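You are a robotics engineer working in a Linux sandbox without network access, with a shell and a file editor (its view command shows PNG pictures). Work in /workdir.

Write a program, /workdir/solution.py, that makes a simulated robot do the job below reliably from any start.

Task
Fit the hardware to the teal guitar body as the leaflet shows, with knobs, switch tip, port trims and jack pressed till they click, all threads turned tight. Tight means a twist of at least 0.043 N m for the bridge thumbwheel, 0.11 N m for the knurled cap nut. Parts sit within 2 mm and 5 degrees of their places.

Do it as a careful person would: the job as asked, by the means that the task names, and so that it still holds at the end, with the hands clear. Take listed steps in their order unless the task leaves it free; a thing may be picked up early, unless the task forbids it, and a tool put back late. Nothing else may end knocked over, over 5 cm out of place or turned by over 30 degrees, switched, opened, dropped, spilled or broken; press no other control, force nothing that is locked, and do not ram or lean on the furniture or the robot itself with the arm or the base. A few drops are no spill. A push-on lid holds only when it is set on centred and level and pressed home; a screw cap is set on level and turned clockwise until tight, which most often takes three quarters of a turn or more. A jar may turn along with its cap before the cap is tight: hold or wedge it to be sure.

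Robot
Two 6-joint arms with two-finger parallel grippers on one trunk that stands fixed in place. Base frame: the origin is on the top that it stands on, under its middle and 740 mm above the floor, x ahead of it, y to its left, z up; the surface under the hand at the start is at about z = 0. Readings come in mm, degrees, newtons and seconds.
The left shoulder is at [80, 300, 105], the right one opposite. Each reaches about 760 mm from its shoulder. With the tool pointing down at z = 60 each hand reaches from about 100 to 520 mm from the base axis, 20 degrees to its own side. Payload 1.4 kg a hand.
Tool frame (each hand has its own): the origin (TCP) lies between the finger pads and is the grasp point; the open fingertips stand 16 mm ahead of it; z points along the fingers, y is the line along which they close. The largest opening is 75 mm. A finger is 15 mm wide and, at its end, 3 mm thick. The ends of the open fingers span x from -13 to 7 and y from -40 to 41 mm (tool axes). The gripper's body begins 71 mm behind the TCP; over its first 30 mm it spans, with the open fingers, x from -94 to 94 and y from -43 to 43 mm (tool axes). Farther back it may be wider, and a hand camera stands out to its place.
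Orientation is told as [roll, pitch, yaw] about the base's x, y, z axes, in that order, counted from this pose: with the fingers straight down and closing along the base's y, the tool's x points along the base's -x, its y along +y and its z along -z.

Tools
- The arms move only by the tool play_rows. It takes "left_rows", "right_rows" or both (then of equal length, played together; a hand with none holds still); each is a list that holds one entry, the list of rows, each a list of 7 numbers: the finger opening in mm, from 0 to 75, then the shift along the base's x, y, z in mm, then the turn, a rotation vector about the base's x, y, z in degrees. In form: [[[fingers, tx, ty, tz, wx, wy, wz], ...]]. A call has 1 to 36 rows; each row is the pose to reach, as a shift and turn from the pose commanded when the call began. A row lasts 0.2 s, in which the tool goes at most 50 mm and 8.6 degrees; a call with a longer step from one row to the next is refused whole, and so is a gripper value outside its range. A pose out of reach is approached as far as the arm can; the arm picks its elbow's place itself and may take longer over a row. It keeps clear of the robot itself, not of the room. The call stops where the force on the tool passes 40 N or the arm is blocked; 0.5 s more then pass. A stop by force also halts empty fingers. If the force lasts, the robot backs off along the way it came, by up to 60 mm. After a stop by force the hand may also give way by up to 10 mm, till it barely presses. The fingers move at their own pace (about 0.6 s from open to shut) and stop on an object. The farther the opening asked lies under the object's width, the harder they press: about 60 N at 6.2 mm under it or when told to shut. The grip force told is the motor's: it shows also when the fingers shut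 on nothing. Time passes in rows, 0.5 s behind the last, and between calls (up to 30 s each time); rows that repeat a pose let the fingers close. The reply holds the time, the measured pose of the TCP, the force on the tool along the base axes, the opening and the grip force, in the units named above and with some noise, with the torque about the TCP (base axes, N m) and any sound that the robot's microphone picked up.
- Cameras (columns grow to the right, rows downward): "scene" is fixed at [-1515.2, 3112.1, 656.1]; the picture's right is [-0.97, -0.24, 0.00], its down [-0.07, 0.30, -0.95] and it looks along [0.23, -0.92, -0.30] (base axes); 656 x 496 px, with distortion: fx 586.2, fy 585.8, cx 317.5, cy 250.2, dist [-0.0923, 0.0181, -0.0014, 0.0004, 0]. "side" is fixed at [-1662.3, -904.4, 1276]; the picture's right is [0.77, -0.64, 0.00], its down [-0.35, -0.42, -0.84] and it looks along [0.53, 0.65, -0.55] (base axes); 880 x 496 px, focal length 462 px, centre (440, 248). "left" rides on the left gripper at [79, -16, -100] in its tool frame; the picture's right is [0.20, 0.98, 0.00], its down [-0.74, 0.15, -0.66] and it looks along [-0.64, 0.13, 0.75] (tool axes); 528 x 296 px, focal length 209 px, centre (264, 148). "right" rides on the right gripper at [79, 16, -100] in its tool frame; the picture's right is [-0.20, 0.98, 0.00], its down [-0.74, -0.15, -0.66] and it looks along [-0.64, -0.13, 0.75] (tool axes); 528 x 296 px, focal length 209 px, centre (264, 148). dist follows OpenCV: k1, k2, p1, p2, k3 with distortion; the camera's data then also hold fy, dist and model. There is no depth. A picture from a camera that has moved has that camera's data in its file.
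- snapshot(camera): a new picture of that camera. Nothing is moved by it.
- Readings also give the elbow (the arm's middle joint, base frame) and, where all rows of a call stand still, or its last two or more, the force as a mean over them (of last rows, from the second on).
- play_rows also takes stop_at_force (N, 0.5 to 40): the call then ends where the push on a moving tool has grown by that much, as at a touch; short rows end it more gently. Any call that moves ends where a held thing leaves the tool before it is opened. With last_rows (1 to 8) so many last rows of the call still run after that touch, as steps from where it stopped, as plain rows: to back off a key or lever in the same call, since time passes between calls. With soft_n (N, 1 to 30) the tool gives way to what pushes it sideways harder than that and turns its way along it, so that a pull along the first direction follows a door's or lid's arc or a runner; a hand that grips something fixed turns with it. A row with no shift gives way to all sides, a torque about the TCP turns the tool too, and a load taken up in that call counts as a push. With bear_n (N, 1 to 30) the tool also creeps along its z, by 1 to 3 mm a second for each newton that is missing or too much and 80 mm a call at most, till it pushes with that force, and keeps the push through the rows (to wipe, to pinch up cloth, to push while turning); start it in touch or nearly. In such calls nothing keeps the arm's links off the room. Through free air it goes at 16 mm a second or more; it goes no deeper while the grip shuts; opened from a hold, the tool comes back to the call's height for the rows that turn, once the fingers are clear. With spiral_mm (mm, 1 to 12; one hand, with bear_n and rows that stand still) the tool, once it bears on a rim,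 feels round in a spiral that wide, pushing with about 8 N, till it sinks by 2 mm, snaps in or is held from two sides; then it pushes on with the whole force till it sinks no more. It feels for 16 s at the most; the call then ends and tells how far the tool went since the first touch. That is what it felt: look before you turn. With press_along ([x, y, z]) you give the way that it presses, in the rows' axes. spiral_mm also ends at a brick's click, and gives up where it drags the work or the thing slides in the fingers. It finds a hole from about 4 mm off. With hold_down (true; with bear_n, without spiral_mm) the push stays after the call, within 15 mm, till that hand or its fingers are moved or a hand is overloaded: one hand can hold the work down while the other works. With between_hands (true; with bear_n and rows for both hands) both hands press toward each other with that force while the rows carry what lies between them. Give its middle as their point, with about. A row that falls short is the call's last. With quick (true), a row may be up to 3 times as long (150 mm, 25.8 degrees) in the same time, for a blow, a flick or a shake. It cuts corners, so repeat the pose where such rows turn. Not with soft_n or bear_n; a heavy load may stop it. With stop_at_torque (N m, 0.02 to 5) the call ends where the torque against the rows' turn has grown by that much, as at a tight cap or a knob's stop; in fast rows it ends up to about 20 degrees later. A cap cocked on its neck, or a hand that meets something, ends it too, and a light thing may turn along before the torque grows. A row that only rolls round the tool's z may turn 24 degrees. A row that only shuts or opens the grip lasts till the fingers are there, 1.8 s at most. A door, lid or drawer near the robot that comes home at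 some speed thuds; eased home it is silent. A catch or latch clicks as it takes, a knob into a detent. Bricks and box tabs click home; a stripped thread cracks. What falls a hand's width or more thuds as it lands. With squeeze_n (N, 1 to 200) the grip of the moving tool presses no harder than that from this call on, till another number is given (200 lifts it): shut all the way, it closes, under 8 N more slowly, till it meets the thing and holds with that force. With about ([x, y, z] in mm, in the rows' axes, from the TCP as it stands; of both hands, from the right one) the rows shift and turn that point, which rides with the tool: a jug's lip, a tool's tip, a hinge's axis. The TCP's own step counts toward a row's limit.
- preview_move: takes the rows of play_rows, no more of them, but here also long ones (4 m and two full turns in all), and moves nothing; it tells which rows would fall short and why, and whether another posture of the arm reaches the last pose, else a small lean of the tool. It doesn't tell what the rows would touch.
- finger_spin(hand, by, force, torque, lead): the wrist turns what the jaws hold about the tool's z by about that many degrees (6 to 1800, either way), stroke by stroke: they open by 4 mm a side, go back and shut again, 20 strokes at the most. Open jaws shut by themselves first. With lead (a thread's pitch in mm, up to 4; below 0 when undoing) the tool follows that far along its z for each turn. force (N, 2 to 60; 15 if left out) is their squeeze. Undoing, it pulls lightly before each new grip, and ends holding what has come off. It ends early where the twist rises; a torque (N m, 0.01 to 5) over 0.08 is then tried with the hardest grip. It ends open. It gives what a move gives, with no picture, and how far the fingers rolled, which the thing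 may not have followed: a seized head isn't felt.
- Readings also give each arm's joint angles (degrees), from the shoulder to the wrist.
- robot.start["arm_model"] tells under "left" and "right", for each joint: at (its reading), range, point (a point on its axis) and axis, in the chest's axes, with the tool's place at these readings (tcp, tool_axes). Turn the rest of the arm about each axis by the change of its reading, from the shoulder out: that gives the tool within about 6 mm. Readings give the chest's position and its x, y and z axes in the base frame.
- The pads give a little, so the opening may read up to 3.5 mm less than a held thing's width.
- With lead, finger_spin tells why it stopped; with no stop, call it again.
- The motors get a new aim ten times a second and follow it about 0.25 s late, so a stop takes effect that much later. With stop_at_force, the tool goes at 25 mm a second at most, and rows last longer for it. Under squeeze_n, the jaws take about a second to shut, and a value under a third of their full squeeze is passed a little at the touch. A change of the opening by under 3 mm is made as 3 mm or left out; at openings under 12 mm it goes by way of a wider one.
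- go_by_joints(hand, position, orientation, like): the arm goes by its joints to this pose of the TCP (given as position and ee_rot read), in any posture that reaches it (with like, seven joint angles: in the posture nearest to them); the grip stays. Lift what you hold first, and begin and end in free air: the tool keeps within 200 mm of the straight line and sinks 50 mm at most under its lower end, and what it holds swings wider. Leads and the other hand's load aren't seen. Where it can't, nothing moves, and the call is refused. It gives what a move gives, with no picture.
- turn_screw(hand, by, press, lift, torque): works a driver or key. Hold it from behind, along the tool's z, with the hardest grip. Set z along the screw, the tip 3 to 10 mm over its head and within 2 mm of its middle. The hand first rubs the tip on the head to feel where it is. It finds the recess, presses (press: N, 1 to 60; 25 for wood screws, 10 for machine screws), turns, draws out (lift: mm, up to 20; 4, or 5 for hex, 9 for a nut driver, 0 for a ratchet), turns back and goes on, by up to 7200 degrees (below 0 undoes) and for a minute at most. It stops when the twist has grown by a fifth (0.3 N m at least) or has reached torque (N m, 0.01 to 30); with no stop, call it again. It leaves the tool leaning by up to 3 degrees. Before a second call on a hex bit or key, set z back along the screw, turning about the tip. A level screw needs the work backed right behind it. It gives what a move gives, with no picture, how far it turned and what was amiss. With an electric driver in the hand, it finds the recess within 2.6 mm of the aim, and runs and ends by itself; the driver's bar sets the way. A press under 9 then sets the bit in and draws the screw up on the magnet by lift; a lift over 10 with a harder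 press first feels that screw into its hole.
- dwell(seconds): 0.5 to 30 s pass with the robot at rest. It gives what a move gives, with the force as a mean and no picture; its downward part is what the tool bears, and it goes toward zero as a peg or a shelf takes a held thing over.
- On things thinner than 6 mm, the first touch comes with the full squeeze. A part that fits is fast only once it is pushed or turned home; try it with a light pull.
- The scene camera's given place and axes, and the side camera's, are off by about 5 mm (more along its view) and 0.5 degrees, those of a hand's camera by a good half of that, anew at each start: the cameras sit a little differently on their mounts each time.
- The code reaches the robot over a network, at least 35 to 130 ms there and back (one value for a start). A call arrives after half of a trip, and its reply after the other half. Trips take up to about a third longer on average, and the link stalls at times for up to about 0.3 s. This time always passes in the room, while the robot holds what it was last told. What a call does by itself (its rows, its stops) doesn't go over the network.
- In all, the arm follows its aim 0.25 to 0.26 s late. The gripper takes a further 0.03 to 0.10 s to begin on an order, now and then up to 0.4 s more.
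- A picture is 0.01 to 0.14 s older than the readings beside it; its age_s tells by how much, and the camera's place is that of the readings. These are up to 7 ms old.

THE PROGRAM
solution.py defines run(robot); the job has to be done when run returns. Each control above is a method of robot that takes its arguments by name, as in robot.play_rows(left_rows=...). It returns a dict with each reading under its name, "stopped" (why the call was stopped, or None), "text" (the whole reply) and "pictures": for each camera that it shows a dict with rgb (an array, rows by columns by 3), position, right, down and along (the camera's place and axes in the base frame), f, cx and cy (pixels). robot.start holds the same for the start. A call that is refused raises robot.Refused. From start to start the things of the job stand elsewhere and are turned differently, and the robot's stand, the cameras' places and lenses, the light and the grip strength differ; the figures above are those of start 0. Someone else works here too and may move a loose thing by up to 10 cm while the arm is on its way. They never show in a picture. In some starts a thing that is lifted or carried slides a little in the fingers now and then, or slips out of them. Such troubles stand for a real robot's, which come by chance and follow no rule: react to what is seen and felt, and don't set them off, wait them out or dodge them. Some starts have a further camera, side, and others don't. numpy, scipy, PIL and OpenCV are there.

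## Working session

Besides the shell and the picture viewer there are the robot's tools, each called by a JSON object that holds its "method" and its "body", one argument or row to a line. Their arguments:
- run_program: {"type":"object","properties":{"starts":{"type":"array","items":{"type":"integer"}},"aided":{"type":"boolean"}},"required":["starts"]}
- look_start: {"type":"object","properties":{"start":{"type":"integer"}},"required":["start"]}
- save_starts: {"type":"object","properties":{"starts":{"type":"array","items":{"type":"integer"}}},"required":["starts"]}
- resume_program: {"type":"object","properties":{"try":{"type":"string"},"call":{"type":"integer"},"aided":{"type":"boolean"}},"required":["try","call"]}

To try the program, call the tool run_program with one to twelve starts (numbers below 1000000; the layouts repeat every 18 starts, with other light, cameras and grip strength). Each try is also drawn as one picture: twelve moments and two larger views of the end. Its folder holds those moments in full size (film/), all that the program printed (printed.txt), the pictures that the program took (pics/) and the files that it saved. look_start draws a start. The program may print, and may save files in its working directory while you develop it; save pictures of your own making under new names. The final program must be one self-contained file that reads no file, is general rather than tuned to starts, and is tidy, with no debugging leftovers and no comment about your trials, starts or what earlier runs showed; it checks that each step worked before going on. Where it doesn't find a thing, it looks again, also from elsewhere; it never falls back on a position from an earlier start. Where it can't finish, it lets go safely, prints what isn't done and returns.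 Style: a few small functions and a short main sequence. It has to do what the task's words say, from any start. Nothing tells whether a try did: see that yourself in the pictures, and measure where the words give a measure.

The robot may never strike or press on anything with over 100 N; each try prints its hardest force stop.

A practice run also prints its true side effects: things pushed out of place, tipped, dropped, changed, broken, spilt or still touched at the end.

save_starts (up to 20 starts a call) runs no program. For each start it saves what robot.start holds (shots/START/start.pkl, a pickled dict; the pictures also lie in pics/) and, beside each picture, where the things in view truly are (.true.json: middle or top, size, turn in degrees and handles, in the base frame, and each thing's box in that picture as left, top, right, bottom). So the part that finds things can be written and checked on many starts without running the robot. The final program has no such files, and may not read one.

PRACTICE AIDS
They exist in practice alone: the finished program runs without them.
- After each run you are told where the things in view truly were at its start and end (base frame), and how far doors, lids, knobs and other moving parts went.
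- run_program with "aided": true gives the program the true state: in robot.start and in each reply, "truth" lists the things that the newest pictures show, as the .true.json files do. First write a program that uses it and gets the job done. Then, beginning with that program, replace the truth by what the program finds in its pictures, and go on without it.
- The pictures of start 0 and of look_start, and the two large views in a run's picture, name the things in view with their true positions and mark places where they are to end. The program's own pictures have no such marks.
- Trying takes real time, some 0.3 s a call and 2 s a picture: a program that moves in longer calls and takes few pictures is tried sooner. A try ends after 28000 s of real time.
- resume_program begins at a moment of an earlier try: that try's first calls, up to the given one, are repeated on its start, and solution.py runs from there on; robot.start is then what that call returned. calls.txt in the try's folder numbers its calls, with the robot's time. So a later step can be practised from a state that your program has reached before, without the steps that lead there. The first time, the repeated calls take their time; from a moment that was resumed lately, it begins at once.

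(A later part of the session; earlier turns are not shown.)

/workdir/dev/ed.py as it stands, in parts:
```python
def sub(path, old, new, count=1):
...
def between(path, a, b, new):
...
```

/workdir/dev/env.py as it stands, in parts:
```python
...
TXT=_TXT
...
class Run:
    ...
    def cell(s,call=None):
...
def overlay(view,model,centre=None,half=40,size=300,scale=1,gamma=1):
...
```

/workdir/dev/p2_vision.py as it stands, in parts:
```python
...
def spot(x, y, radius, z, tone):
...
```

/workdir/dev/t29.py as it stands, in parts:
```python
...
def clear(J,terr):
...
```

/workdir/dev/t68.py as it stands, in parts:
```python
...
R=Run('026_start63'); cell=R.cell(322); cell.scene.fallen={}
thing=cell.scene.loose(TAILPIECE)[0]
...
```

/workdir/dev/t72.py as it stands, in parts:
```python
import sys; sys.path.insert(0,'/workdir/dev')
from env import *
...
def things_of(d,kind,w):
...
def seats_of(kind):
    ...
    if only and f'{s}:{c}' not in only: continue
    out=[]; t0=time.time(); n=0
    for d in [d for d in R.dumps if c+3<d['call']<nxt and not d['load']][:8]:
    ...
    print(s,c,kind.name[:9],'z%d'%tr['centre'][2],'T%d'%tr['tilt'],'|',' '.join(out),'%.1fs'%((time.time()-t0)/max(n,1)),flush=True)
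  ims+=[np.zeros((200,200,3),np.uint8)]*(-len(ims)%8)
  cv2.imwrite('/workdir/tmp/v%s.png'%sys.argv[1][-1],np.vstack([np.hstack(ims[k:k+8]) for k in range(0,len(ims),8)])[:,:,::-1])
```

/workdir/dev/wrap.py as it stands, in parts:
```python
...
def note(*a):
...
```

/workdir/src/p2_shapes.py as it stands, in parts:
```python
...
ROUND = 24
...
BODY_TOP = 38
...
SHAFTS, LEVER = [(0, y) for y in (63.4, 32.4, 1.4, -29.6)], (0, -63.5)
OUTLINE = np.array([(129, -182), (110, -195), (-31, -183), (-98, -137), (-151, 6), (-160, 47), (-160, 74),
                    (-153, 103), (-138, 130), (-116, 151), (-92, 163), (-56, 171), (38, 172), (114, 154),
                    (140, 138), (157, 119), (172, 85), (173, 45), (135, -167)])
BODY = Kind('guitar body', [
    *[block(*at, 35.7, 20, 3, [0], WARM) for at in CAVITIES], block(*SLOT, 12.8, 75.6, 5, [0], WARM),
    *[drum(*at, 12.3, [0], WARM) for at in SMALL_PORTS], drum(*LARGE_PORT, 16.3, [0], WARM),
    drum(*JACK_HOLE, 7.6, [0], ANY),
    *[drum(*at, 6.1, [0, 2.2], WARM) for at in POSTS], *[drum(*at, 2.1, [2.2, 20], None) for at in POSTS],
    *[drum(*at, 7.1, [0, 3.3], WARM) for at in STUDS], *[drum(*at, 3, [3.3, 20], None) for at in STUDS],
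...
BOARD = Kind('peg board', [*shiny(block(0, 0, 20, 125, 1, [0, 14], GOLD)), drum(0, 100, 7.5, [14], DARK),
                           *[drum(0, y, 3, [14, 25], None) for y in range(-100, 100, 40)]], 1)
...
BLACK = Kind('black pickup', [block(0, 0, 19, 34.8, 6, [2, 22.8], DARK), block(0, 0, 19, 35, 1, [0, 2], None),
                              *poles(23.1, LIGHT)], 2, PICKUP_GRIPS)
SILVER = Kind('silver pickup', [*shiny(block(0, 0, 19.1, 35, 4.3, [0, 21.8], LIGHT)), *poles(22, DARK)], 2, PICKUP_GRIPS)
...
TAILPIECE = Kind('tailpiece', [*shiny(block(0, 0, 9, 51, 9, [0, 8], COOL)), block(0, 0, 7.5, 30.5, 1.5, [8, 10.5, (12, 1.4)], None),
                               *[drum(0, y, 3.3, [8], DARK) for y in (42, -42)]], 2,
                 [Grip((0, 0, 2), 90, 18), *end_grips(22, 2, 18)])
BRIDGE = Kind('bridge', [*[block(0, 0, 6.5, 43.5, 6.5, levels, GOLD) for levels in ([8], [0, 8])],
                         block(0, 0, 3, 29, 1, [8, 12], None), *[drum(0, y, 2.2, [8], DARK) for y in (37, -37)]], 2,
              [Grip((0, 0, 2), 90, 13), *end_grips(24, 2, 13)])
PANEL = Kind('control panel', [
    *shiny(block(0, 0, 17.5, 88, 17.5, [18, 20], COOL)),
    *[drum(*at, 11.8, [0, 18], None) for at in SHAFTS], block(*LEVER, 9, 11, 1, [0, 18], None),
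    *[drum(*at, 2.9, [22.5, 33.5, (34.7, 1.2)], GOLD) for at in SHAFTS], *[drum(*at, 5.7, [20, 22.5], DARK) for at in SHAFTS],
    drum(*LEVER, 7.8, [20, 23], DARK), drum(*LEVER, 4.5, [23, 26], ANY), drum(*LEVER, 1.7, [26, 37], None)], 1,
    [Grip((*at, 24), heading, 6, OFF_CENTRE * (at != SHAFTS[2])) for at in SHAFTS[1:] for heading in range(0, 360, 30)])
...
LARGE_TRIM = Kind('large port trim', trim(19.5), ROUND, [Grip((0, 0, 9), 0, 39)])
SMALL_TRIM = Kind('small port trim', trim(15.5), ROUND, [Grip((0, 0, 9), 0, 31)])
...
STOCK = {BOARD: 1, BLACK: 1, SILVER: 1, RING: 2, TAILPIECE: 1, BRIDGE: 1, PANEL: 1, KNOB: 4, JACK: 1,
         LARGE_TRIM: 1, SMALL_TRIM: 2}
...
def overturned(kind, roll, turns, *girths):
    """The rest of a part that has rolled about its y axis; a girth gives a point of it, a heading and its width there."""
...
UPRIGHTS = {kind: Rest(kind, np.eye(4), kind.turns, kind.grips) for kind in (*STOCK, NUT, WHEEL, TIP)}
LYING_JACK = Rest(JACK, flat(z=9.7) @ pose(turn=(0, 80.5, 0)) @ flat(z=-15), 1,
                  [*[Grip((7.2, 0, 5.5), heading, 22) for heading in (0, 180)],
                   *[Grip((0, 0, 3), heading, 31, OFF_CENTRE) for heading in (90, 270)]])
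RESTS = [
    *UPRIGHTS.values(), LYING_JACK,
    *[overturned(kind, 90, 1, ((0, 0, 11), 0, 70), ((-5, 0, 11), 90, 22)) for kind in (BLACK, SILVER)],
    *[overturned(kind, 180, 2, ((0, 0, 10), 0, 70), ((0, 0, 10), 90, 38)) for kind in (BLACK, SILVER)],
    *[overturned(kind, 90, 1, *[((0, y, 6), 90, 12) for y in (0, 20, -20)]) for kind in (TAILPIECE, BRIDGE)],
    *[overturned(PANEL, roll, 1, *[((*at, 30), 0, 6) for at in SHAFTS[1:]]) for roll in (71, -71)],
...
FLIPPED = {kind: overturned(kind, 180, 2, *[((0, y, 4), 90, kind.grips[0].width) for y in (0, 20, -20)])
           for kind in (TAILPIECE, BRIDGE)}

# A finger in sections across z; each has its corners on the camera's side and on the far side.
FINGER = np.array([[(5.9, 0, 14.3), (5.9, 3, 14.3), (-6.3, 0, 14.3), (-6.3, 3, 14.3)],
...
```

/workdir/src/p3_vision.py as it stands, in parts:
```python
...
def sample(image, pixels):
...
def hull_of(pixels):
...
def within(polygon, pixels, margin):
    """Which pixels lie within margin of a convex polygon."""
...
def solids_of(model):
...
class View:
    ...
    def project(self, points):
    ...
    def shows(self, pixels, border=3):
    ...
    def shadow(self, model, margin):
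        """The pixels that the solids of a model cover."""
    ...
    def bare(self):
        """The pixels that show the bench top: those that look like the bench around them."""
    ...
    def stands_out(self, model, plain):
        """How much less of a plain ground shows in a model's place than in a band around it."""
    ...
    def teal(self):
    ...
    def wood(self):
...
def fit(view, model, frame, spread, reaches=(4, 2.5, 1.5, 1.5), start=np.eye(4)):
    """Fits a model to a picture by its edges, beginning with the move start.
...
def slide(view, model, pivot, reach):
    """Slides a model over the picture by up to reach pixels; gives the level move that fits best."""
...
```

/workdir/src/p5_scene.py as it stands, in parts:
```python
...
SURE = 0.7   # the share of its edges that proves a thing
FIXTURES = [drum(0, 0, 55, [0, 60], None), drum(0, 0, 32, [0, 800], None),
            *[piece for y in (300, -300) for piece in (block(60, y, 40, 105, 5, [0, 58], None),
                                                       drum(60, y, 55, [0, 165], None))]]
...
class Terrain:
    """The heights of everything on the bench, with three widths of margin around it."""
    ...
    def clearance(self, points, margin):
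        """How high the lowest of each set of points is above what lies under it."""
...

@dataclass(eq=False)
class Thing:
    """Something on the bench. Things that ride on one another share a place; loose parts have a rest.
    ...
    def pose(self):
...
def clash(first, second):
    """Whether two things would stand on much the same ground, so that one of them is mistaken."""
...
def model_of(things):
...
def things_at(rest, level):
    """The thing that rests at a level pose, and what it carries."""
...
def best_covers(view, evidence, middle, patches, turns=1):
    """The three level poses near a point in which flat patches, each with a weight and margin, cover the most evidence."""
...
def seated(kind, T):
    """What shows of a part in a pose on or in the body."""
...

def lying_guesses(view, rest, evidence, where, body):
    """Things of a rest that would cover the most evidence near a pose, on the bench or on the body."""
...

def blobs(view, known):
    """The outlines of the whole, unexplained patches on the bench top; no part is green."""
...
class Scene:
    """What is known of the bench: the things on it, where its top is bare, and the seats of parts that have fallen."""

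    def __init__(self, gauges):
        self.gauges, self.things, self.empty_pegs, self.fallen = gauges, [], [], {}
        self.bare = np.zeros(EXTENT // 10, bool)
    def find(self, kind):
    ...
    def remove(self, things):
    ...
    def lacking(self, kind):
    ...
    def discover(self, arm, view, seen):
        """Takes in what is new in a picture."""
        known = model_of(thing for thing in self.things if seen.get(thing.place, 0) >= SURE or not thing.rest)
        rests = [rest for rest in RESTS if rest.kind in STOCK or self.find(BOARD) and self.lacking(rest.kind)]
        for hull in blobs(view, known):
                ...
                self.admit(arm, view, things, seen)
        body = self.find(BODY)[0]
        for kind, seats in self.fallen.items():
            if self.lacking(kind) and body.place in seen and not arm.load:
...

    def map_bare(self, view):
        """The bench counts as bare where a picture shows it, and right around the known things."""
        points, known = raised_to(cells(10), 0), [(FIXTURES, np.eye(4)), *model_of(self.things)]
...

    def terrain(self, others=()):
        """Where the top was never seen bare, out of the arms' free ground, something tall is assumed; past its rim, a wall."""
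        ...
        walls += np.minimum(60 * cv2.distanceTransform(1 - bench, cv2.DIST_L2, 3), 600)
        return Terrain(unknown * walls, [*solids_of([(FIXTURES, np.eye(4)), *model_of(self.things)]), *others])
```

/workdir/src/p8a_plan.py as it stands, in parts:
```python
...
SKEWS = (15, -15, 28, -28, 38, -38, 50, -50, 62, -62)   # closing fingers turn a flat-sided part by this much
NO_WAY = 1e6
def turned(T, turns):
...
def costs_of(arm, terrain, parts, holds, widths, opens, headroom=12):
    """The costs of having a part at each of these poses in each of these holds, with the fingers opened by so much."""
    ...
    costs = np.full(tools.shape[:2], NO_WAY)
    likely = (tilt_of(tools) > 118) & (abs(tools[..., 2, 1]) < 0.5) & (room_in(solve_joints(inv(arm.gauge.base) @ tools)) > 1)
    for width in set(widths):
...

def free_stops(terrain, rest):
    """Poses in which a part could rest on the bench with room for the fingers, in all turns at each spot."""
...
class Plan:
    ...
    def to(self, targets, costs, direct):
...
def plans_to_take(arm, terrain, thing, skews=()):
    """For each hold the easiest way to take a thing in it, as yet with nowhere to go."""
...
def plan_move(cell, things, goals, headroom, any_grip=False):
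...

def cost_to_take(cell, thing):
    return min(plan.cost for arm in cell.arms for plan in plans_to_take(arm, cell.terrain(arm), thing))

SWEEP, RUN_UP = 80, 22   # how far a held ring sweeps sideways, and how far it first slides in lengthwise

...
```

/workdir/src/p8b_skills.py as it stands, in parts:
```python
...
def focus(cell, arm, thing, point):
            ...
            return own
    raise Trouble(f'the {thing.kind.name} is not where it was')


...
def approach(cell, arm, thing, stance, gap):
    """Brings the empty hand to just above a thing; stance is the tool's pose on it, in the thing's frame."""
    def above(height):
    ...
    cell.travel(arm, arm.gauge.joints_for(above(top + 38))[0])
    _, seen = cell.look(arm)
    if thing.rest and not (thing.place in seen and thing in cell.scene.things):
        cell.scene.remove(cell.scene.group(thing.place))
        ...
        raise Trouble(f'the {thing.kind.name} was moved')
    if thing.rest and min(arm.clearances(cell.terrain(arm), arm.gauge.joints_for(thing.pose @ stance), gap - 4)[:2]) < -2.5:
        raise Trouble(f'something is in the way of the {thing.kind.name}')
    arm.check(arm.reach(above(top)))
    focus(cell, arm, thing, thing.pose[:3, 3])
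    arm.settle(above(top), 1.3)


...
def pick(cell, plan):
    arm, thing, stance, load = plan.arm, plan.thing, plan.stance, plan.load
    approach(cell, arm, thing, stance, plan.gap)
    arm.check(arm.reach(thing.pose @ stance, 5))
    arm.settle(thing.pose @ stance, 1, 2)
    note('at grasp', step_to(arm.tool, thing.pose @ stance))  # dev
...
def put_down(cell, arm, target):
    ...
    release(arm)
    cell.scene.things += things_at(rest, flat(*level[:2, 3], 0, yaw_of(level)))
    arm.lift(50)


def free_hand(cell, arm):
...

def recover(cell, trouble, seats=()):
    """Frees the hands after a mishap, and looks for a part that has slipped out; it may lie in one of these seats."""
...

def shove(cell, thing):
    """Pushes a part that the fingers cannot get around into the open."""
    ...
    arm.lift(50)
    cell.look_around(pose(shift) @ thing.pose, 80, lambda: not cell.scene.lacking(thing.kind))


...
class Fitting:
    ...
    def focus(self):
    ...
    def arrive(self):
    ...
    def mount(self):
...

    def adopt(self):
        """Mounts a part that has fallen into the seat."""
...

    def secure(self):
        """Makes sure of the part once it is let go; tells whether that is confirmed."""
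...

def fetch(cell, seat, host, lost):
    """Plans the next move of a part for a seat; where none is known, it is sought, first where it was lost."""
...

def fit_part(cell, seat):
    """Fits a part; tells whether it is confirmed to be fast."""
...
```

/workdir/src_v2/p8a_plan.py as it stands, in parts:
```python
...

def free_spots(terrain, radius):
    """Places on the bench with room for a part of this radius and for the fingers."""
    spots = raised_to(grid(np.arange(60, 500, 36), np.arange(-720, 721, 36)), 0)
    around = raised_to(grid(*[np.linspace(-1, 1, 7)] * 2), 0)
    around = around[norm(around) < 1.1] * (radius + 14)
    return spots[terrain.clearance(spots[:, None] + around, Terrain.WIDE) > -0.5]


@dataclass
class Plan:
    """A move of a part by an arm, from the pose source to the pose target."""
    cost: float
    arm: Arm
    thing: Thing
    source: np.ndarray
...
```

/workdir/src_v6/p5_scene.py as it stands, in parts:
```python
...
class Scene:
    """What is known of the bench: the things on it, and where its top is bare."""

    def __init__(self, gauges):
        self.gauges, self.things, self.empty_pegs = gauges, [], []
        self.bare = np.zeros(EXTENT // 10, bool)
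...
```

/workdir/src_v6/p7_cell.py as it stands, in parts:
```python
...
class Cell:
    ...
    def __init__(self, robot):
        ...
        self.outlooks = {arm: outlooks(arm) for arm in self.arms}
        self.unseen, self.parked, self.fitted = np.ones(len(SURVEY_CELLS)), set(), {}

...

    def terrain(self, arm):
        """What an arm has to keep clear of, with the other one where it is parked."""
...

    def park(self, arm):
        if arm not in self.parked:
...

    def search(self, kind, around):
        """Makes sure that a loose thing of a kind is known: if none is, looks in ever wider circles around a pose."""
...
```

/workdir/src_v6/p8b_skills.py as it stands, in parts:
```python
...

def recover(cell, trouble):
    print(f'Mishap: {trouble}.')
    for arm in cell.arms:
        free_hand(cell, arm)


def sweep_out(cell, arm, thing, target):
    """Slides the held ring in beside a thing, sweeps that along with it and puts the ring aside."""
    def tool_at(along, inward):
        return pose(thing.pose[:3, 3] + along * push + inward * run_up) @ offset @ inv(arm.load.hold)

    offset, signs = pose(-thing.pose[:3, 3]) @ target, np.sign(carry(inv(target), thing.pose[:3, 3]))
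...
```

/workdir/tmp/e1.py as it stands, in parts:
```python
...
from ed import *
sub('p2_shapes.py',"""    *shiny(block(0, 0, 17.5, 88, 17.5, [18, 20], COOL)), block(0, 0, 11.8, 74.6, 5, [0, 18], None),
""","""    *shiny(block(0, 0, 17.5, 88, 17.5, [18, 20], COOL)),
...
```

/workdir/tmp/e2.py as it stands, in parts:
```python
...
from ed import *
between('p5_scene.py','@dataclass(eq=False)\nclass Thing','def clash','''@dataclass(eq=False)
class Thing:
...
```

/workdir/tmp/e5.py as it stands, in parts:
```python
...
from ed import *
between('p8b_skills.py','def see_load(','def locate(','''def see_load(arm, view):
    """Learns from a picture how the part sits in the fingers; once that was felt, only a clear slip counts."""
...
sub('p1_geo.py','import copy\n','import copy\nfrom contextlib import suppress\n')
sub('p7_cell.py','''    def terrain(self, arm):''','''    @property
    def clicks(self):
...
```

```bash
cd /workdir; cat > tmp/e3.py <<'EOF'
import sys; sys.path.insert(0,'/workdir/dev')
from ed import *
between('p5_scene.py','def lying_guesses','def blobs','')
between('p5_scene.py',"        body = self.find(BODY)[0]\n        for kind, seats in self.fallen","\n    def map_bare","")
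sub('p5_scene.py',">= SURE or not thing.rest)",">= SURE or not thing.rest or thing.upset)")
sub('p5_scene.py','''"""What is known of the bench: the things on it, where its top is bare, and the seats of parts that have fallen."""''','''"""What is known of the bench: the things on it, and where its top is bare."""''')
sub('p5_scene.py',"self.gauges, self.things, self.empty_pegs, self.fallen = gauges, [], [], {}","self.gauges, self.things, self.empty_pegs = gauges, [], []")
sub('p5_scene.py',"def terrain(self, others=()):","def terrain(self, others=(), but=None):")
sub('p5_scene.py',"        return Terrain(unknown * walls, [*solids_of([(FIXTURES, np.eye(4)), *model_of(self.things)]), *others])\n",
"""        things = model_of(thing for thing in self.things if thing is not but)
        return Terrain(unknown * walls, [*solids_of([(FIXTURES, np.eye(4)), *things]), *others])


class Hunt:
    \"\"\"The search for a part that fell near a pose: the best guesses from each picture are tried on all of them.

    It may lie in any rest on the bench or the body, flat or aslant, or in one of some seats, given in the body's frame.
    \"\"\"
    FLAT, ASLANT, SEATED = np.array([(6, 6, 0.01, 0.01, 0.01, 6), (6, 6, 5, 10, 10, 6), (0.7, 0.7, 4, 1, 1, 1)])

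    def __init__(self, scene, kind, where, seats):
        self.kind, self.where, self.seats, self.body = kind, where, seats, scene.find(BODY)[0]
        self.others = [thing for thing in scene.things if thing is not self.body]
        self.pictures, self.guesses, self.best, self.merit = [], [], None, 0

    def covers(self, view, rest, evidence):
        \"\"\"Things of a rest that would cover the most evidence.\"\"\"
        solids, half = solids_of([(self.kind.shape, rest.pose)]), carry(rest.pose, self.kind.points)[:, 2].max() / 2
        patches = [*[(points, -0.3, 3) for points in solids], *[(points, 1) for points in solids]]
        for z in (0, BODY_TOP):
            for T in best_covers(view, evidence, np.r_[self.where[:2, 3], z + half], patches, rest.turns):
                level = flat(z=-half) @ T
                if within(hull_of(OUTLINE), carry(inv(self.body.pose), [T[:3, 3]])[:, :2], 0)[0] == bool(z):
                    yield from things_at(rest, slide(view, model_of(things_at(rest, level)), T[:3, 3], 12) @ level)

    def fitted(self, view, explained, guess, spread, reaches=(3, 2, 1.5)):
        \"\"\"How well a picture bears a guess out, and that guess moved to where it fits best.\"\"\"
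        match = fit(view, [guess.model], pose(guess.pose[:3, 3]), spread, reaches)
        T = match.move @ guess.pose
        place = Place(flat(*T[:2, 3], guess.place.first[2, 3], yaw_of(T @ inv(guess.rest.pose))))
        guess = replace(guess, place=place, offset=inv(place.pose) @ T)
        shown = view.shows(view.project(carry(T, self.kind.points))).mean()
        return match.support * ramp(view.stands_out([guess.model], explained), 0, 0.6) * ramp(match.count, 0, 70) * shown, guess

    def judged(self, guess, spread, trust):
        \"\"\"The merit of a guess in its three best pictures, once all of them have refined it.\"\"\"
        for picture in self.pictures:
            merit, refined = self.fitted(*picture, guess, spread / 3, (5, 3, 2, 1.5))
            guess = refined if merit > 0.3 else guess
        merits = sorted(self.fitted(*picture, guess, (0.7, 0.7, 0.3, 0.3, 0.3, 0.5))[0] for picture in self.pictures)
        note('judged', self.kind.name, tilt_of(guess.rest.pose), trust, guess.pose[:3, 3], tilt_of(guess.pose), merits, trust * sum(merits[-3:]) / 3)  # dev
        return trust * sum(merits[-3:]) / 3, guess, spread, trust

    def add(self, view):
        on_body = view.shadow([self.body.model], 0) > 0
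        plain = view.teal() | view.bare & ~on_body
        explained = plain | view.wood() & on_body | (view.shadow(model_of(self.others), 1) > 0)
        self.pictures.append((view, explained))
        fresh = [(Thing(self.kind, self.body.place, T, UPRIGHTS[self.kind], seated(self.kind, self.body.pose @ T), True), self.SEATED, 1.1)
                 for T in self.seats]
        for rest in [rest for rest in RESTS if rest.kind is self.kind]:
            trust = 0.9 if rest.look else 1
            for guess in self.covers(view, rest, 1.0 * ~explained - plain):
                fresh += [(guess, self.FLAT, trust), (replace(guess, upset=True), self.ASLANT, 0.88 * trust)]
        fresh = [(*self.fitted(view, explained, guess, spread, (7, 5, 4, 3, 2, 1.5)), spread, trust) for guess, spread, trust in fresh]
        fresh.sort(key=lambda guess: -guess[0] * guess[3])
        self.guesses = sorted((self.judged(*guess[1:]) for guess in self.guesses[:6] + fresh[:8]), key=lambda guess: -guess[0])
        self.merit, self.best = self.guesses[0][:2] if self.guesses else (0, None)
""")
EOF
python3 tmp/e3.py; python3 - <<'EOF'
s=open('/workdir/dev/t72.py').read()
i=s.index("    out=[]; t0=time.time(); n=0"); j=s.index("  ims+=[np.zeros")
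s=s[:i]+'''    t0=time.time(); n=0; H=None; out=[]
    for d in [d for d in R.dumps if c+3<d['call']<nxt and not d['load']][:25]:
        v=R.view(d); th=things_of(d,kind,w); body=[t for t in th if t.kind is BODY][0]
        sh=body.pose[:2,3]-(352,round((body.pose[1,3]-10.5)/100)*100+11.5); tp=np.r_[sh,0]+tr['centre']
        if not (v.shows(v.project(tp+grid([-12,12],[-12,12],[0]))).all() and norm(tp-v.camera[:3,3])<420): continue
        if not H:
            seats=[T for T in seats_of(kind) if not any(t.kind is kind and norm((body.pose@T)[:2,3]-t.pose[:2,3])<3 for t in th)][:1]
            sc=Scene([]); sc.things=th; H=Hunt(sc,kind,flat(*w),seats)
        TXT.clear(); H.add(v); n+=1; f=H.best
        if only: print(d['call']); print('\\n'.join(sorted(TXT,key=lambda l:-float(l.split()[-1]))[:5]))
        if f:
            p=carry(f.pose,(0,0,kind.height/2))
            out.append('%s%s t%.0f r%.0f m%.2f'%('' if norm(p[:2]-tp[:2])<12 else 'XX',(p-tp).round().astype(int).tolist(),tilt_of(f.pose),tilt_of(f.rest.pose),H.merit))
            im=overlay(v,[f.model],tp,max(kind.radius*1.3,35),200); im=cv2.resize(im,(200,200)); cv2.putText(im,'%s:%d t%d/%.0f'%(s,d['call'],tr['tilt'],tilt_of(f.pose)),(2,12),0,0.45,(255,255,0))
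        if n>=3 and H.merit>0.55 or n==7: break
    if out: ims.append(im)
    print(s,c,kind.name[:9],'z%d'%tr['centre'][2],'T%d'%tr['tilt'],'|',n,out[-1:],'%.1fs'%((time.time()-t0)/max(n,1)),flush=True)
'''+s[j:]
open('/workdir/dev/t72.py','w').write(s)
EOF
export OMP_NUM_THREADS=1 OPENBLAS_NUM_THREADS=1; (python3 dev/t72.py 027_start73,027_start74,027_start75,027_start76 > tmp/a.txt 2>&1 &  python3 dev/t72.py 027_start77,027_start78,027_start79,027_start80 > tmp/b.txt 2>&1; wait); cat tmp/a.txt tmp/b.txt
```

```text
73 102 black pic z50 T0 | 3 ['[0, 0, 0] t0 r0 m0.85'] 1.5s
73 173 silver pi z34 T53 | 7 ['XX[-5, 24, 18] t128 r90 m0.39'] 1.5s
73 316 pickup ri z4 T0 | 1 ['[0, 0, 0] t0 r0 m0.33'] 0.4s
73 386 tailpiece z6 T180 | 3 ['[-1, 0, 5] t4 r0 m0.75'] 0.9s
73 447 bridge z44 T0 | 4 ['[0, -1, 0] t0 r0 m0.56'] 1.1s
73 518 control p z17 T71 | 6 ['[0, -1, 0] t71 r71 m0.51'] 4.8s
73 642 jack z46 T74 | 3 ['[0, 0, 2] t80 r80 m0.56'] 0.9s
73 743 large por z17 T73 | 4 ['[0, 2, 0] t73 r73 m0.55'] 0.9s
73 1104 small por z52 T73 | 2 ['[0, 5, -4] t67 r73 m0.23'] 0.6s
74 100 black pic z45 T9 | 1 ['[1, 0, -5] t1 r0 m0.18'] 1.0s
74 114 silver pi z12 T180 | 6 ['[4, 1, -1] t180 r180 m0.84'] 1.2s
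74 227 pickup ri z42 T0 | 3 ['[0, 0, 0] t0 r0 m0.88'] 0.9s
74 286 tailpiece z63 T0 | 3 ['[0, -1, -3] t1 r0 m0.66'] 1.0s
74 393 bridge z45 T90 | 3 ['[0, -1, -1] t90 r90 m0.66'] 0.9s
74 553 jack z32 T0 | 3 ['[0, -2, 2] t1 r0 m0.86'] 0.5s
74 593 large por z46 T0 | 3 ['[-1, 1, 0] t0 r0 m0.91'] 0.9s
74 668 small por z41 T16 | 2 ['[-1, 1, 0] t16 r0 m0.33'] 0.9s
74 1759 small por z46 T0 | 3 ['[-1, 1, 0] t0 r0 m0.76'] 0.8s
75 92 black pic z44 T16 | 3 ['[-1, 0, 0] t15 r0 m0.71'] 1.4s
75 129 silver pi z50 T0 | 3 ['[-1, 0, -1] t0 r0 m0.87'] 1.4s
75 310 pickup ri z49 T19 | 3 ['[0, -1, 2] t18 r0 m0.74'] 0.7s
75 377 pickup ri z49 T18 | 4 ['[-2, -2, 1] t19 r0 m0.57'] 0.6s
75 418 tailpiece z44 T0 | 3 ['[0, -2, 0] t0 r0 m0.53'] 0.9s
75 494 bridge z44 T0 | 3 ['[1, 0, 0] t0 r0 m0.69'] 0.9s
75 563 control p z62 T12 | 7 ['[0, -1, -1] t11 r0 m0.48'] 4.7s
76 90 black pic z12 T0 | 3 ['[-1, 0, 0] t0 r0 m0.79'] 1.6s
76 141 silver pi z44 T18 | 3 ['[0, -1, 1] t18 r0 m0.88'] 1.2s
76 207 pickup ri z42 T0 | 1 ['[-1, -1, 1] t0 r0 m0.29'] 0.4s
76 230 tailpiece z44 T180 | 3 ['[0, 0, 0] t0 r0 m0.81'] 0.9s
76 284 bridge z44 T0 | 3 ['[0, 0, 0] t0 r0 m0.79'] 1.0s
76 344 control p z54 T74 | 7 ['XX[-2, -13, 1] t71 r71 m0.20'] 4.0s
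76 489 jack z10 T80 | 3 ['[-2, 1, 0] t81 r80 m0.59'] 0.8s
76 586 large por z46 T0 | 5 ['[0, -1, 0] t0 r0 m0.72'] 0.9s
76 663 small por z46 T0 | 2 ['[1, -2, 0] t0 r0 m0.46'] 0.7s
76 740 small por z49 T0 | 3 ['[1, 2, -3] t0 r0 m0.86'] 0.8s
77 103 black pic z50 T0 | 2 ['[0, 0, 0] t0 r0 m0.50'] 1.3s
77 183 silver pi z45 T9 | 3 ['[0, -1, 0] t7 r0 m0.85'] 1.3s
77 296 pickup ri z49 T9 | 2 ['[1, 0, 0] t10 r0 m0.31'] 0.7s
77 434 tailpiece z47 T90 | 4 ['XX[-3, 52, -43] t123 r90 m0.57'] 1.1s
77 641 bridge z44 T139 | 5 ['[0, -2, 1] t18 r0 m0.50'] 1.2s
77 701 control p z17 T71 | 7 ['[2, -1, 0] t71 r71 m0.42'] 5.4s
77 880 jack z48 T81 | 4 ['[0, -1, 0] t81 r80 m0.57'] 0.8s
77 1000 large por z21 T116 | 7 ['XX[37, 42, -13] t0 r0 m0.20'] 1.1s
77 1141 small por z42 T27 | 3 ['[0, -1, 0] t26 r0 m0.60'] 0.9s
77 1274 small por z42 T26 | 3 ['[2, -1, -1] t28 r0 m0.73'] 0.9s
78 80 black pic z40 T0 | 1 ['[-2, 0, 2] t0 r0 m0.34'] 1.0s
78 96 silver pi z19 T90 | 7 ['[0, 1, 2] t95 r90 m0.51'] 1.2s
78 227 pickup ri z42 T0 | 1 ['[-1, 0, 2] t1 r0 m0.28'] 0.4s
78 246 tailpiece z59 T30 | 6 ['XX[-94, -78, -8] t104 r90 m0.15'] 1.1s
78 399 bridge z7 T90 | 5 ['[-5, 3, -18] t9 r0 m0.63'] 1.2s
78 1109 jack z48 T80 | 5 ['[-2, -1, 0] t81 r80 m0.66'] 1.0s
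78 1262 large por z41 T22 | 3 ['[0, -1, -1] t23 r0 m0.72'] 0.8s
78 1464 small por z8 T180 | 3 ['[6, 0, -1] t141 r180 m0.15'] 0.9s
79 81 black pic z50 T0 | 3 ['[-1, -1, 0] t0 r0 m0.82'] 1.6s
79 155 silver pi z50 T0 | 3 ['[0, 0, -1] t0 r0 m0.92'] 1.3s
79 231 pickup ri z49 T18 | 1 ['[0, -1, 2] t18 r0 m0.29'] 0.8s
79 370 pickup ri z25 T28 | 2 ['XX[-41, 27, 17] t0 r0 m0.04'] 0.4s
79 479 tailpiece z57 T0 | 7 ['XX[24, -125, -10] t90 r90 m0.16'] 1.1s
79 608 bridge z64 T21 | 3 ['[1, 0, -8] t0 r0 m0.54'] 1.0s
79 695 control p z55 T71 | 4 ['[1, 0, 0] t71 r71 m0.55'] 3.9s
79 956 jack z28 T7 | 5 ['XX[122, -68, 20] t81 r80 m0.24'] 0.9s
79 1156 large por z51 T65 | 3 ['[-1, -7, 4] t73 r73 m0.58'] 0.7s
79 1295 small por z61 T0 | 2 ['[-9, 2, -11] t70 r73 m0.15'] 0.6s
79 1460 small por z42 T27 | 4 ['[1, -1, -1] t27 r0 m0.58'] 0.9s
80 111 black pic z50 T0 | 3 ['[0, -1, 0] t0 r0 m0.78'] 1.3s
80 202 silver pi z19 T90 | 3 ['[-1, -2, 0] t90 r90 m0.66'] 0.9s
80 310 tailpiece z47 T0 | 1 ['[0, 0, 0] t0 r0 m0.28'] 0.5s
80 351 bridge z44 T180 | 3 ['[3, 0, 0] t0 r0 m0.79'] 0.8s
80 524 control p z56 T0 | 3 ['[-1, -1, 0] t0 r0 m0.83'] 2.8s
80 697 jack z10 T80 | 2 ['[0, 0, 0] t81 r80 m0.39'] 0.6s
80 799 large por z41 T20 | 4 ['[0, 3, 0] t20 r0 m0.61'] 0.8s
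80 917 small por z46 T0 | 1 ['[-1, 0, 0] t0 r0 m0.28'] 0.6s
80 1086 small por z46 T0 | 3 ['[0, -1, -1] t0 r0 m0.77'] 0.8s
```

```bash
cd /workdir; cat > tmp/e4.py <<'EOF'
import sys; sys.path.insert(0,'/workdir/dev')
from ed import *
between('p2_shapes.py','RESTS = [\n','# A finger in sections','''FLIPPED = {kind: overturned(kind, 180, 2, *[((0, y, 4.5), 90, kind.grips[0].width) for y in (0, 20, -20)])
           for kind in (TAILPIECE, BRIDGE)}
RESTS = [
    *UPRIGHTS.values(), LYING_JACK, *FLIPPED.values(),
    *[overturned(kind, 90, 1, *[((0, y, 6), 90, 12) for y in (0, 20, -20)]) for kind in (TAILPIECE, BRIDGE)],
    *[overturned(kind, 90, 1, ((0, 0, 11), 0, 70), ((-5, 0, 11), 90, 22)) for kind in (BLACK, SILVER)],
    *[overturned(kind, 180, 2, ((0, 0, 10), 0, 70), ((0, 0, 10), 90, 38)) for kind in (BLACK, SILVER)],
    *[overturned(PANEL, roll, 1, *[((*at, 30), 0, 6) for at in SHAFTS[1:]]) for roll in (71, -71)],
    *[overturned(kind, 73, 1, ((0, 0, 13.5), 0, 2 * kind.radius)) for kind in (LARGE_TRIM, SMALL_TRIM)],
    *[overturned(kind, 180, ROUND, ((0, 0, 4), 0, 2 * kind.radius - 6.4)) for kind in (LARGE_TRIM, SMALL_TRIM)]]

''')
sub('p5_scene.py',"rests = [rest for rest in RESTS if rest.kind in STOCK or self.find(BOARD) and self.lacking(rest.kind)]",
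"rests = [rest for rest in RESTS if not rest.look and (rest.kind in STOCK or self.find(BOARD) and self.lacking(rest.kind))]")
sub('p5_scene.py',"""        shown = view.shows(view.project(carry(T, self.kind.points))).mean()
""","""        points = carry(T, self.kind.points)
        shown = view.shows(view.project(points)).mean() * ramp(points[:, 2].min(), -7, -3)
""")
# cell
sub('p7_cell.py',"self.unseen, self.parked, self.fitted = np.ones(len(SURVEY_CELLS)), set(), {}","self.unseen, self.parked, self.fitted, self.fallen = np.ones(len(SURVEY_CELLS)), set(), {}, set()")
between('p7_cell.py','    def terrain(self, arm)','    def park','''    def terrain(self, arm, thing=None):
        """What an arm has to keep clear of, with the other one where it is parked; an upset thing to take does not count."""
        others = [solid for other in self.parked - {arm} for solid in other.outlines()]
        return self.scene.terrain(others, thing if thing and thing.upset else None)

''')
between('p7_cell.py','    def search(self','','''    def hunt(self, kind, around, seats):
        """Looks from several sides for a part that has fallen near a pose."""
        hunt = Hunt(self.scene, kind, around, seats)
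        for count in range(9):
            wanted = near(hunt.best.pose, 40) if hunt.best and count % 3 else near(around, 70 + 15 * count)
            arm = max(self.arms, key=lambda arm: (self.outlooks[arm][1] @ wanted).max() * (1 if arm in self.parked else 1.2))
            if view := self.look_at(arm, wanted):
                hunt.add(view)
            if hunt.merit > 0.6:
                break
        note('HUNT', kind.name, count, hunt.merit, *(hunt.best and (hunt.best.pose[:3, 3], tilt_of(hunt.best.pose), tilt_of(hunt.best.rest.pose), hunt.best.upset) or ()))  # dev
        if hunt.merit > 0.3:
            self.scene.remove([thing for thing in self.scene.things if thing.rest and thing not in hunt.others and clash(thing, hunt.best)])
            self.scene.things.append(hunt.best)

    def search(self, kind, around, seats=()):
        """Makes sure that a loose thing of a kind is known: if none is, looks in ever wider circles around a pose."""
        for radius in (130, 330, 1500):
            if kind in self.fallen and self.scene.lacking(kind) and radius < 1500:
                self.hunt(kind, around, seats)
            if not self.scene.loose(kind):
                self.look_around(around, radius, lambda: bool(self.scene.loose(kind)))
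            if self.scene.loose(kind):
                return
            self.fallen.add(kind)
        raise Trouble(f'no {kind.name} was found')
''')
# plan
sub('p8a_plan.py'," & (abs(tools[..., 2, 1]) < 0.5)","")
between('p8a_plan.py','def free_stops','@dataclass\nclass Plan','''def free_spots(terrain, radius):
    """Spots on the bench with nothing within a radius, in no order."""
    spots = raised_to(grid(np.arange(60, 500, 36), np.arange(-720, 721, 36)), 0)
    around = raised_to(grid(*[np.linspace(-1, 1, 7)] * 2), 0)
    spots = spots[terrain.clearance(spots[:, None] + around[norm(around) < 1.1] * radius, Terrain.WIDE) > -0.5]
    return spots[np.random.default_rng(0).permutation(len(spots))]


def free_stops(terrain, rest):
    """Poses in which a part could rest on the bench with room for the fingers, in all turns at each spot."""
    return np.concatenate([turned(flat(*spot), ROUND) @ rest.pose for spot in free_spots(terrain, rest.kind.radius + 14)[:110]])


''')
between('p8a_plan.py','def cost_to_take','SWEEP, RUN_UP','''def plan_righting(cell, thing):
    """The move that takes an upset part to just above a free spot, turned as near upright as the hand can."""
    turns = np.array([aimed((0, 0, 0), *angles) for angles in grid(range(0, 360, 30), (-61, -50, -35, -20, 0, 20, 35, 50, 61),
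                                                                  (-55, -42, -25, 0, 25, 42, 55))])
    plans, corners = [], thing.kind.points[::2]
    for arm in cell.arms:
        terrain = cell.terrain(arm, thing)
        takes = plans_to_take(arm, terrain, thing, SKEWS * (thing.rest.turns == 2))
        spots = free_spots(terrain, thing.kind.radius + 30)
        spots = spots[(abs(norm(spots[:, :2] - arm.gauge.shoulder[:2, 3]) - 340) < 110) & (spots[:, 0] > 130) & (spots[:, 0] < 430)][:8]
        tools = np.concatenate([turns[:1], *[flat(*spot[:2], z) @ turns for spot in spots for z in (17, 24, 32, 42)]])
        widths = np.unique([plan.load.width for plan in takes])
        costs = dict(zip(widths, costs_of(arm, terrain, tools, np.array([np.eye(4)] * len(widths)), widths, [13]).T))
        for plan in takes:
            index = np.argsort(costs[plan.load.width] + 8 * tilt_of(tools @ plan.load.hold))[:300]
            parts = tools[index] @ plan.load.hold
            drop = carry(parts, corners)[..., 2].min(1)
            plans.append(plan.to(parts, costs[plan.load.width][index] + 8 * tilt_of(parts) + 4 * drop + NO_WAY * (drop < -1), False))
    return min(plans, key=lambda plan: plan.cost)


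def cost_to_take(cell, thing):
    return min(plan.cost for arm in cell.arms for plan in plans_to_take(arm, cell.terrain(arm, thing), thing))


''')
# skills
sub('p8b_skills.py','''    """Brings the empty hand to just above a thing; stance is the tool's pose on it, in the thing's frame."""''','''    """Brings the empty hand to just above a thing, and gives two views of it; stance is the tool's pose in the thing's frame."""''')
sub('p8b_skills.py',"""    _, seen = cell.look(arm)
    if thing.rest and not""","""    view, seen = cell.look(arm)
    if thing.rest and not""")
sub('p8b_skills.py',"min(arm.clearances(cell.terrain(arm), arm.gauge.joints_for(thing.pose @ stance), gap - 4)[:2])","min(arm.clearances(cell.terrain(arm, thing), arm.gauge.joints_for(thing.pose @ stance), gap - 4)[:2])")
sub('p8b_skills.py',"""    focus(cell, arm, thing, thing.pose[:3, 3])
    arm.settle(above(top), 1.3)
""","""    close_view = focus(cell, arm, thing, thing.pose[:3, 3])
    arm.settle(above(top), 1.3)
    return view, close_view


def check_side_up(thing, views):
    \"\"\"A fallen bar looks alike either way up, but for the relief of its top.\"\"\"
    level, relief = thing.pose @ inv(thing.rest.pose), 0
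    lines = carry(level, grid([-2.5, 0, 2.5], np.linspace(-0.68, 0.68, 60) * thing.kind.radius, [11]))
    for view in views:
        pixels = view.project(lines).reshape(3, 60, 2)
        profile = np.where(view.shows(pixels).all(0), sample(view.colour, pixels)[..., 0].mean(0), np.nan)
        relief = np.nanmax([relief, *abs(profile[4:] - 2 * profile[2:-2] + profile[:-4])])
    note('RELIEF', thing.kind.name, tilt_of(thing.rest.pose), relief)  # dev
    right, wrong = [UPRIGHTS[thing.kind], FLIPPED[thing.kind]][::1 if relief > 0.2 else -1]
    if thing.rest is wrong:
        thing.offset, thing.rest, thing.upset = inv(thing.place.pose) @ level @ right.pose, right, True
        raise Trouble(f'the {thing.kind.name} lies the other way up')
""")
sub('p8b_skills.py',"""    approach(cell, arm, thing, stance, plan.gap)
    arm.check(arm.reach(thing.pose @ stance, 5))
    arm.settle""","""    views = approach(cell, arm, thing, stance, plan.gap)
    if thing.kind in cell.fallen and thing.kind in FLIPPED:
        check_side_up(thing, views)
    arm.check(arm.reach(thing.pose @ stance, 5))
    arm.settle""")
sub('p8b_skills.py',"""    raise Trouble(f'the {thing.kind.name} is not where it was')
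""","""    cell.scene.remove([thing] if thing.rest else [])
    raise Trouble(f'the {thing.kind.name} is not where it was')
""")
sub('p8b_skills.py',"""    cell.scene.things += things_at(rest, flat(*level[:2, 3], 0, yaw_of(level)))
    arm.lift(50)
""","""    if tilt_of(level) < 12:
        cell.scene.things += things_at(rest, flat(*level[:2, 3], 0, yaw_of(level)))
    arm.lift(50)
""")
between('p8b_skills.py','def recover','def shove','''def recover(cell, trouble):
    """Frees the hands after a mishap, and notes a part that has slipped out."""
    print(f'Mishap: {trouble}.')
    for arm in cell.arms:
        load = arm.load
        free_hand(cell, arm)
        if load and cell.scene.lacking(load.kind):
            cell.fallen.add(load.kind)


''')
sub('p8b_skills.py',"""    cell.look_around(pose(shift) @ thing.pose, 80, lambda: not cell.scene.lacking(thing.kind))
""","")
between('p8b_skills.py','    def adopt(self)','    def secure(self)','')
between('p8b_skills.py','def fetch(','def fit_part','''def adopted(cell, seat, host):
    """The fitting of a part that has fallen into its seat, if one has."""
    for thing in cell.scene.loose(seat.kind):
        miss = step_to(host.pose @ seat.offset, thing.pose)
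        if norm(miss[:2]) < 3 and abs(miss[2]) < seat.inside + 2 and tilt_of(thing.pose) < 5:
            cell.scene.remove([thing])
            fitting = seat.fitting(cell, min(cell.arms, key=lambda arm: arm in cell.parked), seat, host, seat.offset)
            fitting.mount()
            return fitting
    return None


def plan_fetch(cell, seat, host):
    """The next move of a part for a seat; an upset one goes first."""
    goals, loose = turned(flat(z=seat.release) @ host.pose @ seat.offset, seat.kind.turns), cell.scene.loose(seat.kind)
    plans = [plan_righting(cell, thing) for thing in loose if thing.upset] or [
        plan_move(cell, [thing for thing in loose if thing.rest is rest], goals, seat.entry - seat.release + 16)
        for rest in dict.fromkeys(thing.rest for thing in loose)]
    plan = min(plans, key=lambda plan: plan.cost)
    note('PLAN', seat.kind.name, plan.arm.name, plan.cost, plan.direct, 180 - tilt_of(plan.thing.pose @ plan.stance), 180 - tilt_of(plan.target @ inv(plan.load.hold)), plan.thing.pose[:3, 3], plan.gap, tilt_of(plan.thing.pose), tilt_of(plan.target))  # dev
    return plan


def carry_out(cell, plan, seat, host):
    """Makes a planned move; gives the fitting, if the part is in its seat after it."""
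    if plan.cost >= NO_WAY:
        cell.look_around(plan.thing.pose, 130)
        if plan.thing in cell.scene.things and cost_to_take(cell, plan.thing) >= NO_WAY:
            shove(cell, plan.thing)
        return None
    pick(cell, plan)
    if not plan.direct:
        return put_down(cell, plan.arm, plan.target)
    fitting = seat.fitting(cell, plan.arm, seat, host, flat(z=-seat.release) @ inv(host.pose) @ plan.target)
    fitting.arrive()
    fitting.set_in()
    fitting.let_go()
    return fitting


def bring(cell, seat):
    """Brings a part to its seat, trying again after a mishap; gives the fitting."""
    host, last, patience = cell.fitted.get(seat.host, cell.body), cell.body.pose, 16
    while patience > 0 and seat not in cell.fitted:
        cell.search(seat.kind, last, [inv(cell.body.pose) @ host.pose @ seat.offset])
        if fitting := adopted(cell, seat, host):
            return fitting
        plan = plan_fetch(cell, seat, host)
        patience -= 1 if plan.cost < NO_WAY else 3
        try:
            if fitting := carry_out(cell, plan, seat, host):
                return fitting
            last = plan.target if plan.cost < NO_WAY else plan.thing.pose
        except Trouble as trouble:
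            last = plan.arm.tool
            recover(cell, trouble)
    raise Trouble(f'the {seat.kind.name} could not be fitted')


''')
EOF
python3 tmp/e4.py; grep -n "fallen\|lost" src/*.py
```

```text
src/p7_cell.py:36:        self.unseen, self.parked, self.fitted, self.fallen = np.ones(len(SURVEY_CELLS)), set(), {}, set()
src/p7_cell.py:150:        """Looks from several sides for a part that has fallen near a pose."""
src/p7_cell.py:167:            if kind in self.fallen and self.scene.lacking(kind) and radius < 1500:
src/p7_cell.py:173:            self.fallen.add(kind)
src/p8b_skills.py:81:    """A fallen bar looks alike either way up, but for the relief of its top."""
src/p8b_skills.py:105:    if thing.kind in cell.fallen and thing.kind in FLIPPED:
src/p8b_skills.py:162:            cell.fallen.add(load.kind)
src/p8b_skills.py:469:    """The fitting of a part that has fallen into its seat, if one has."""
```

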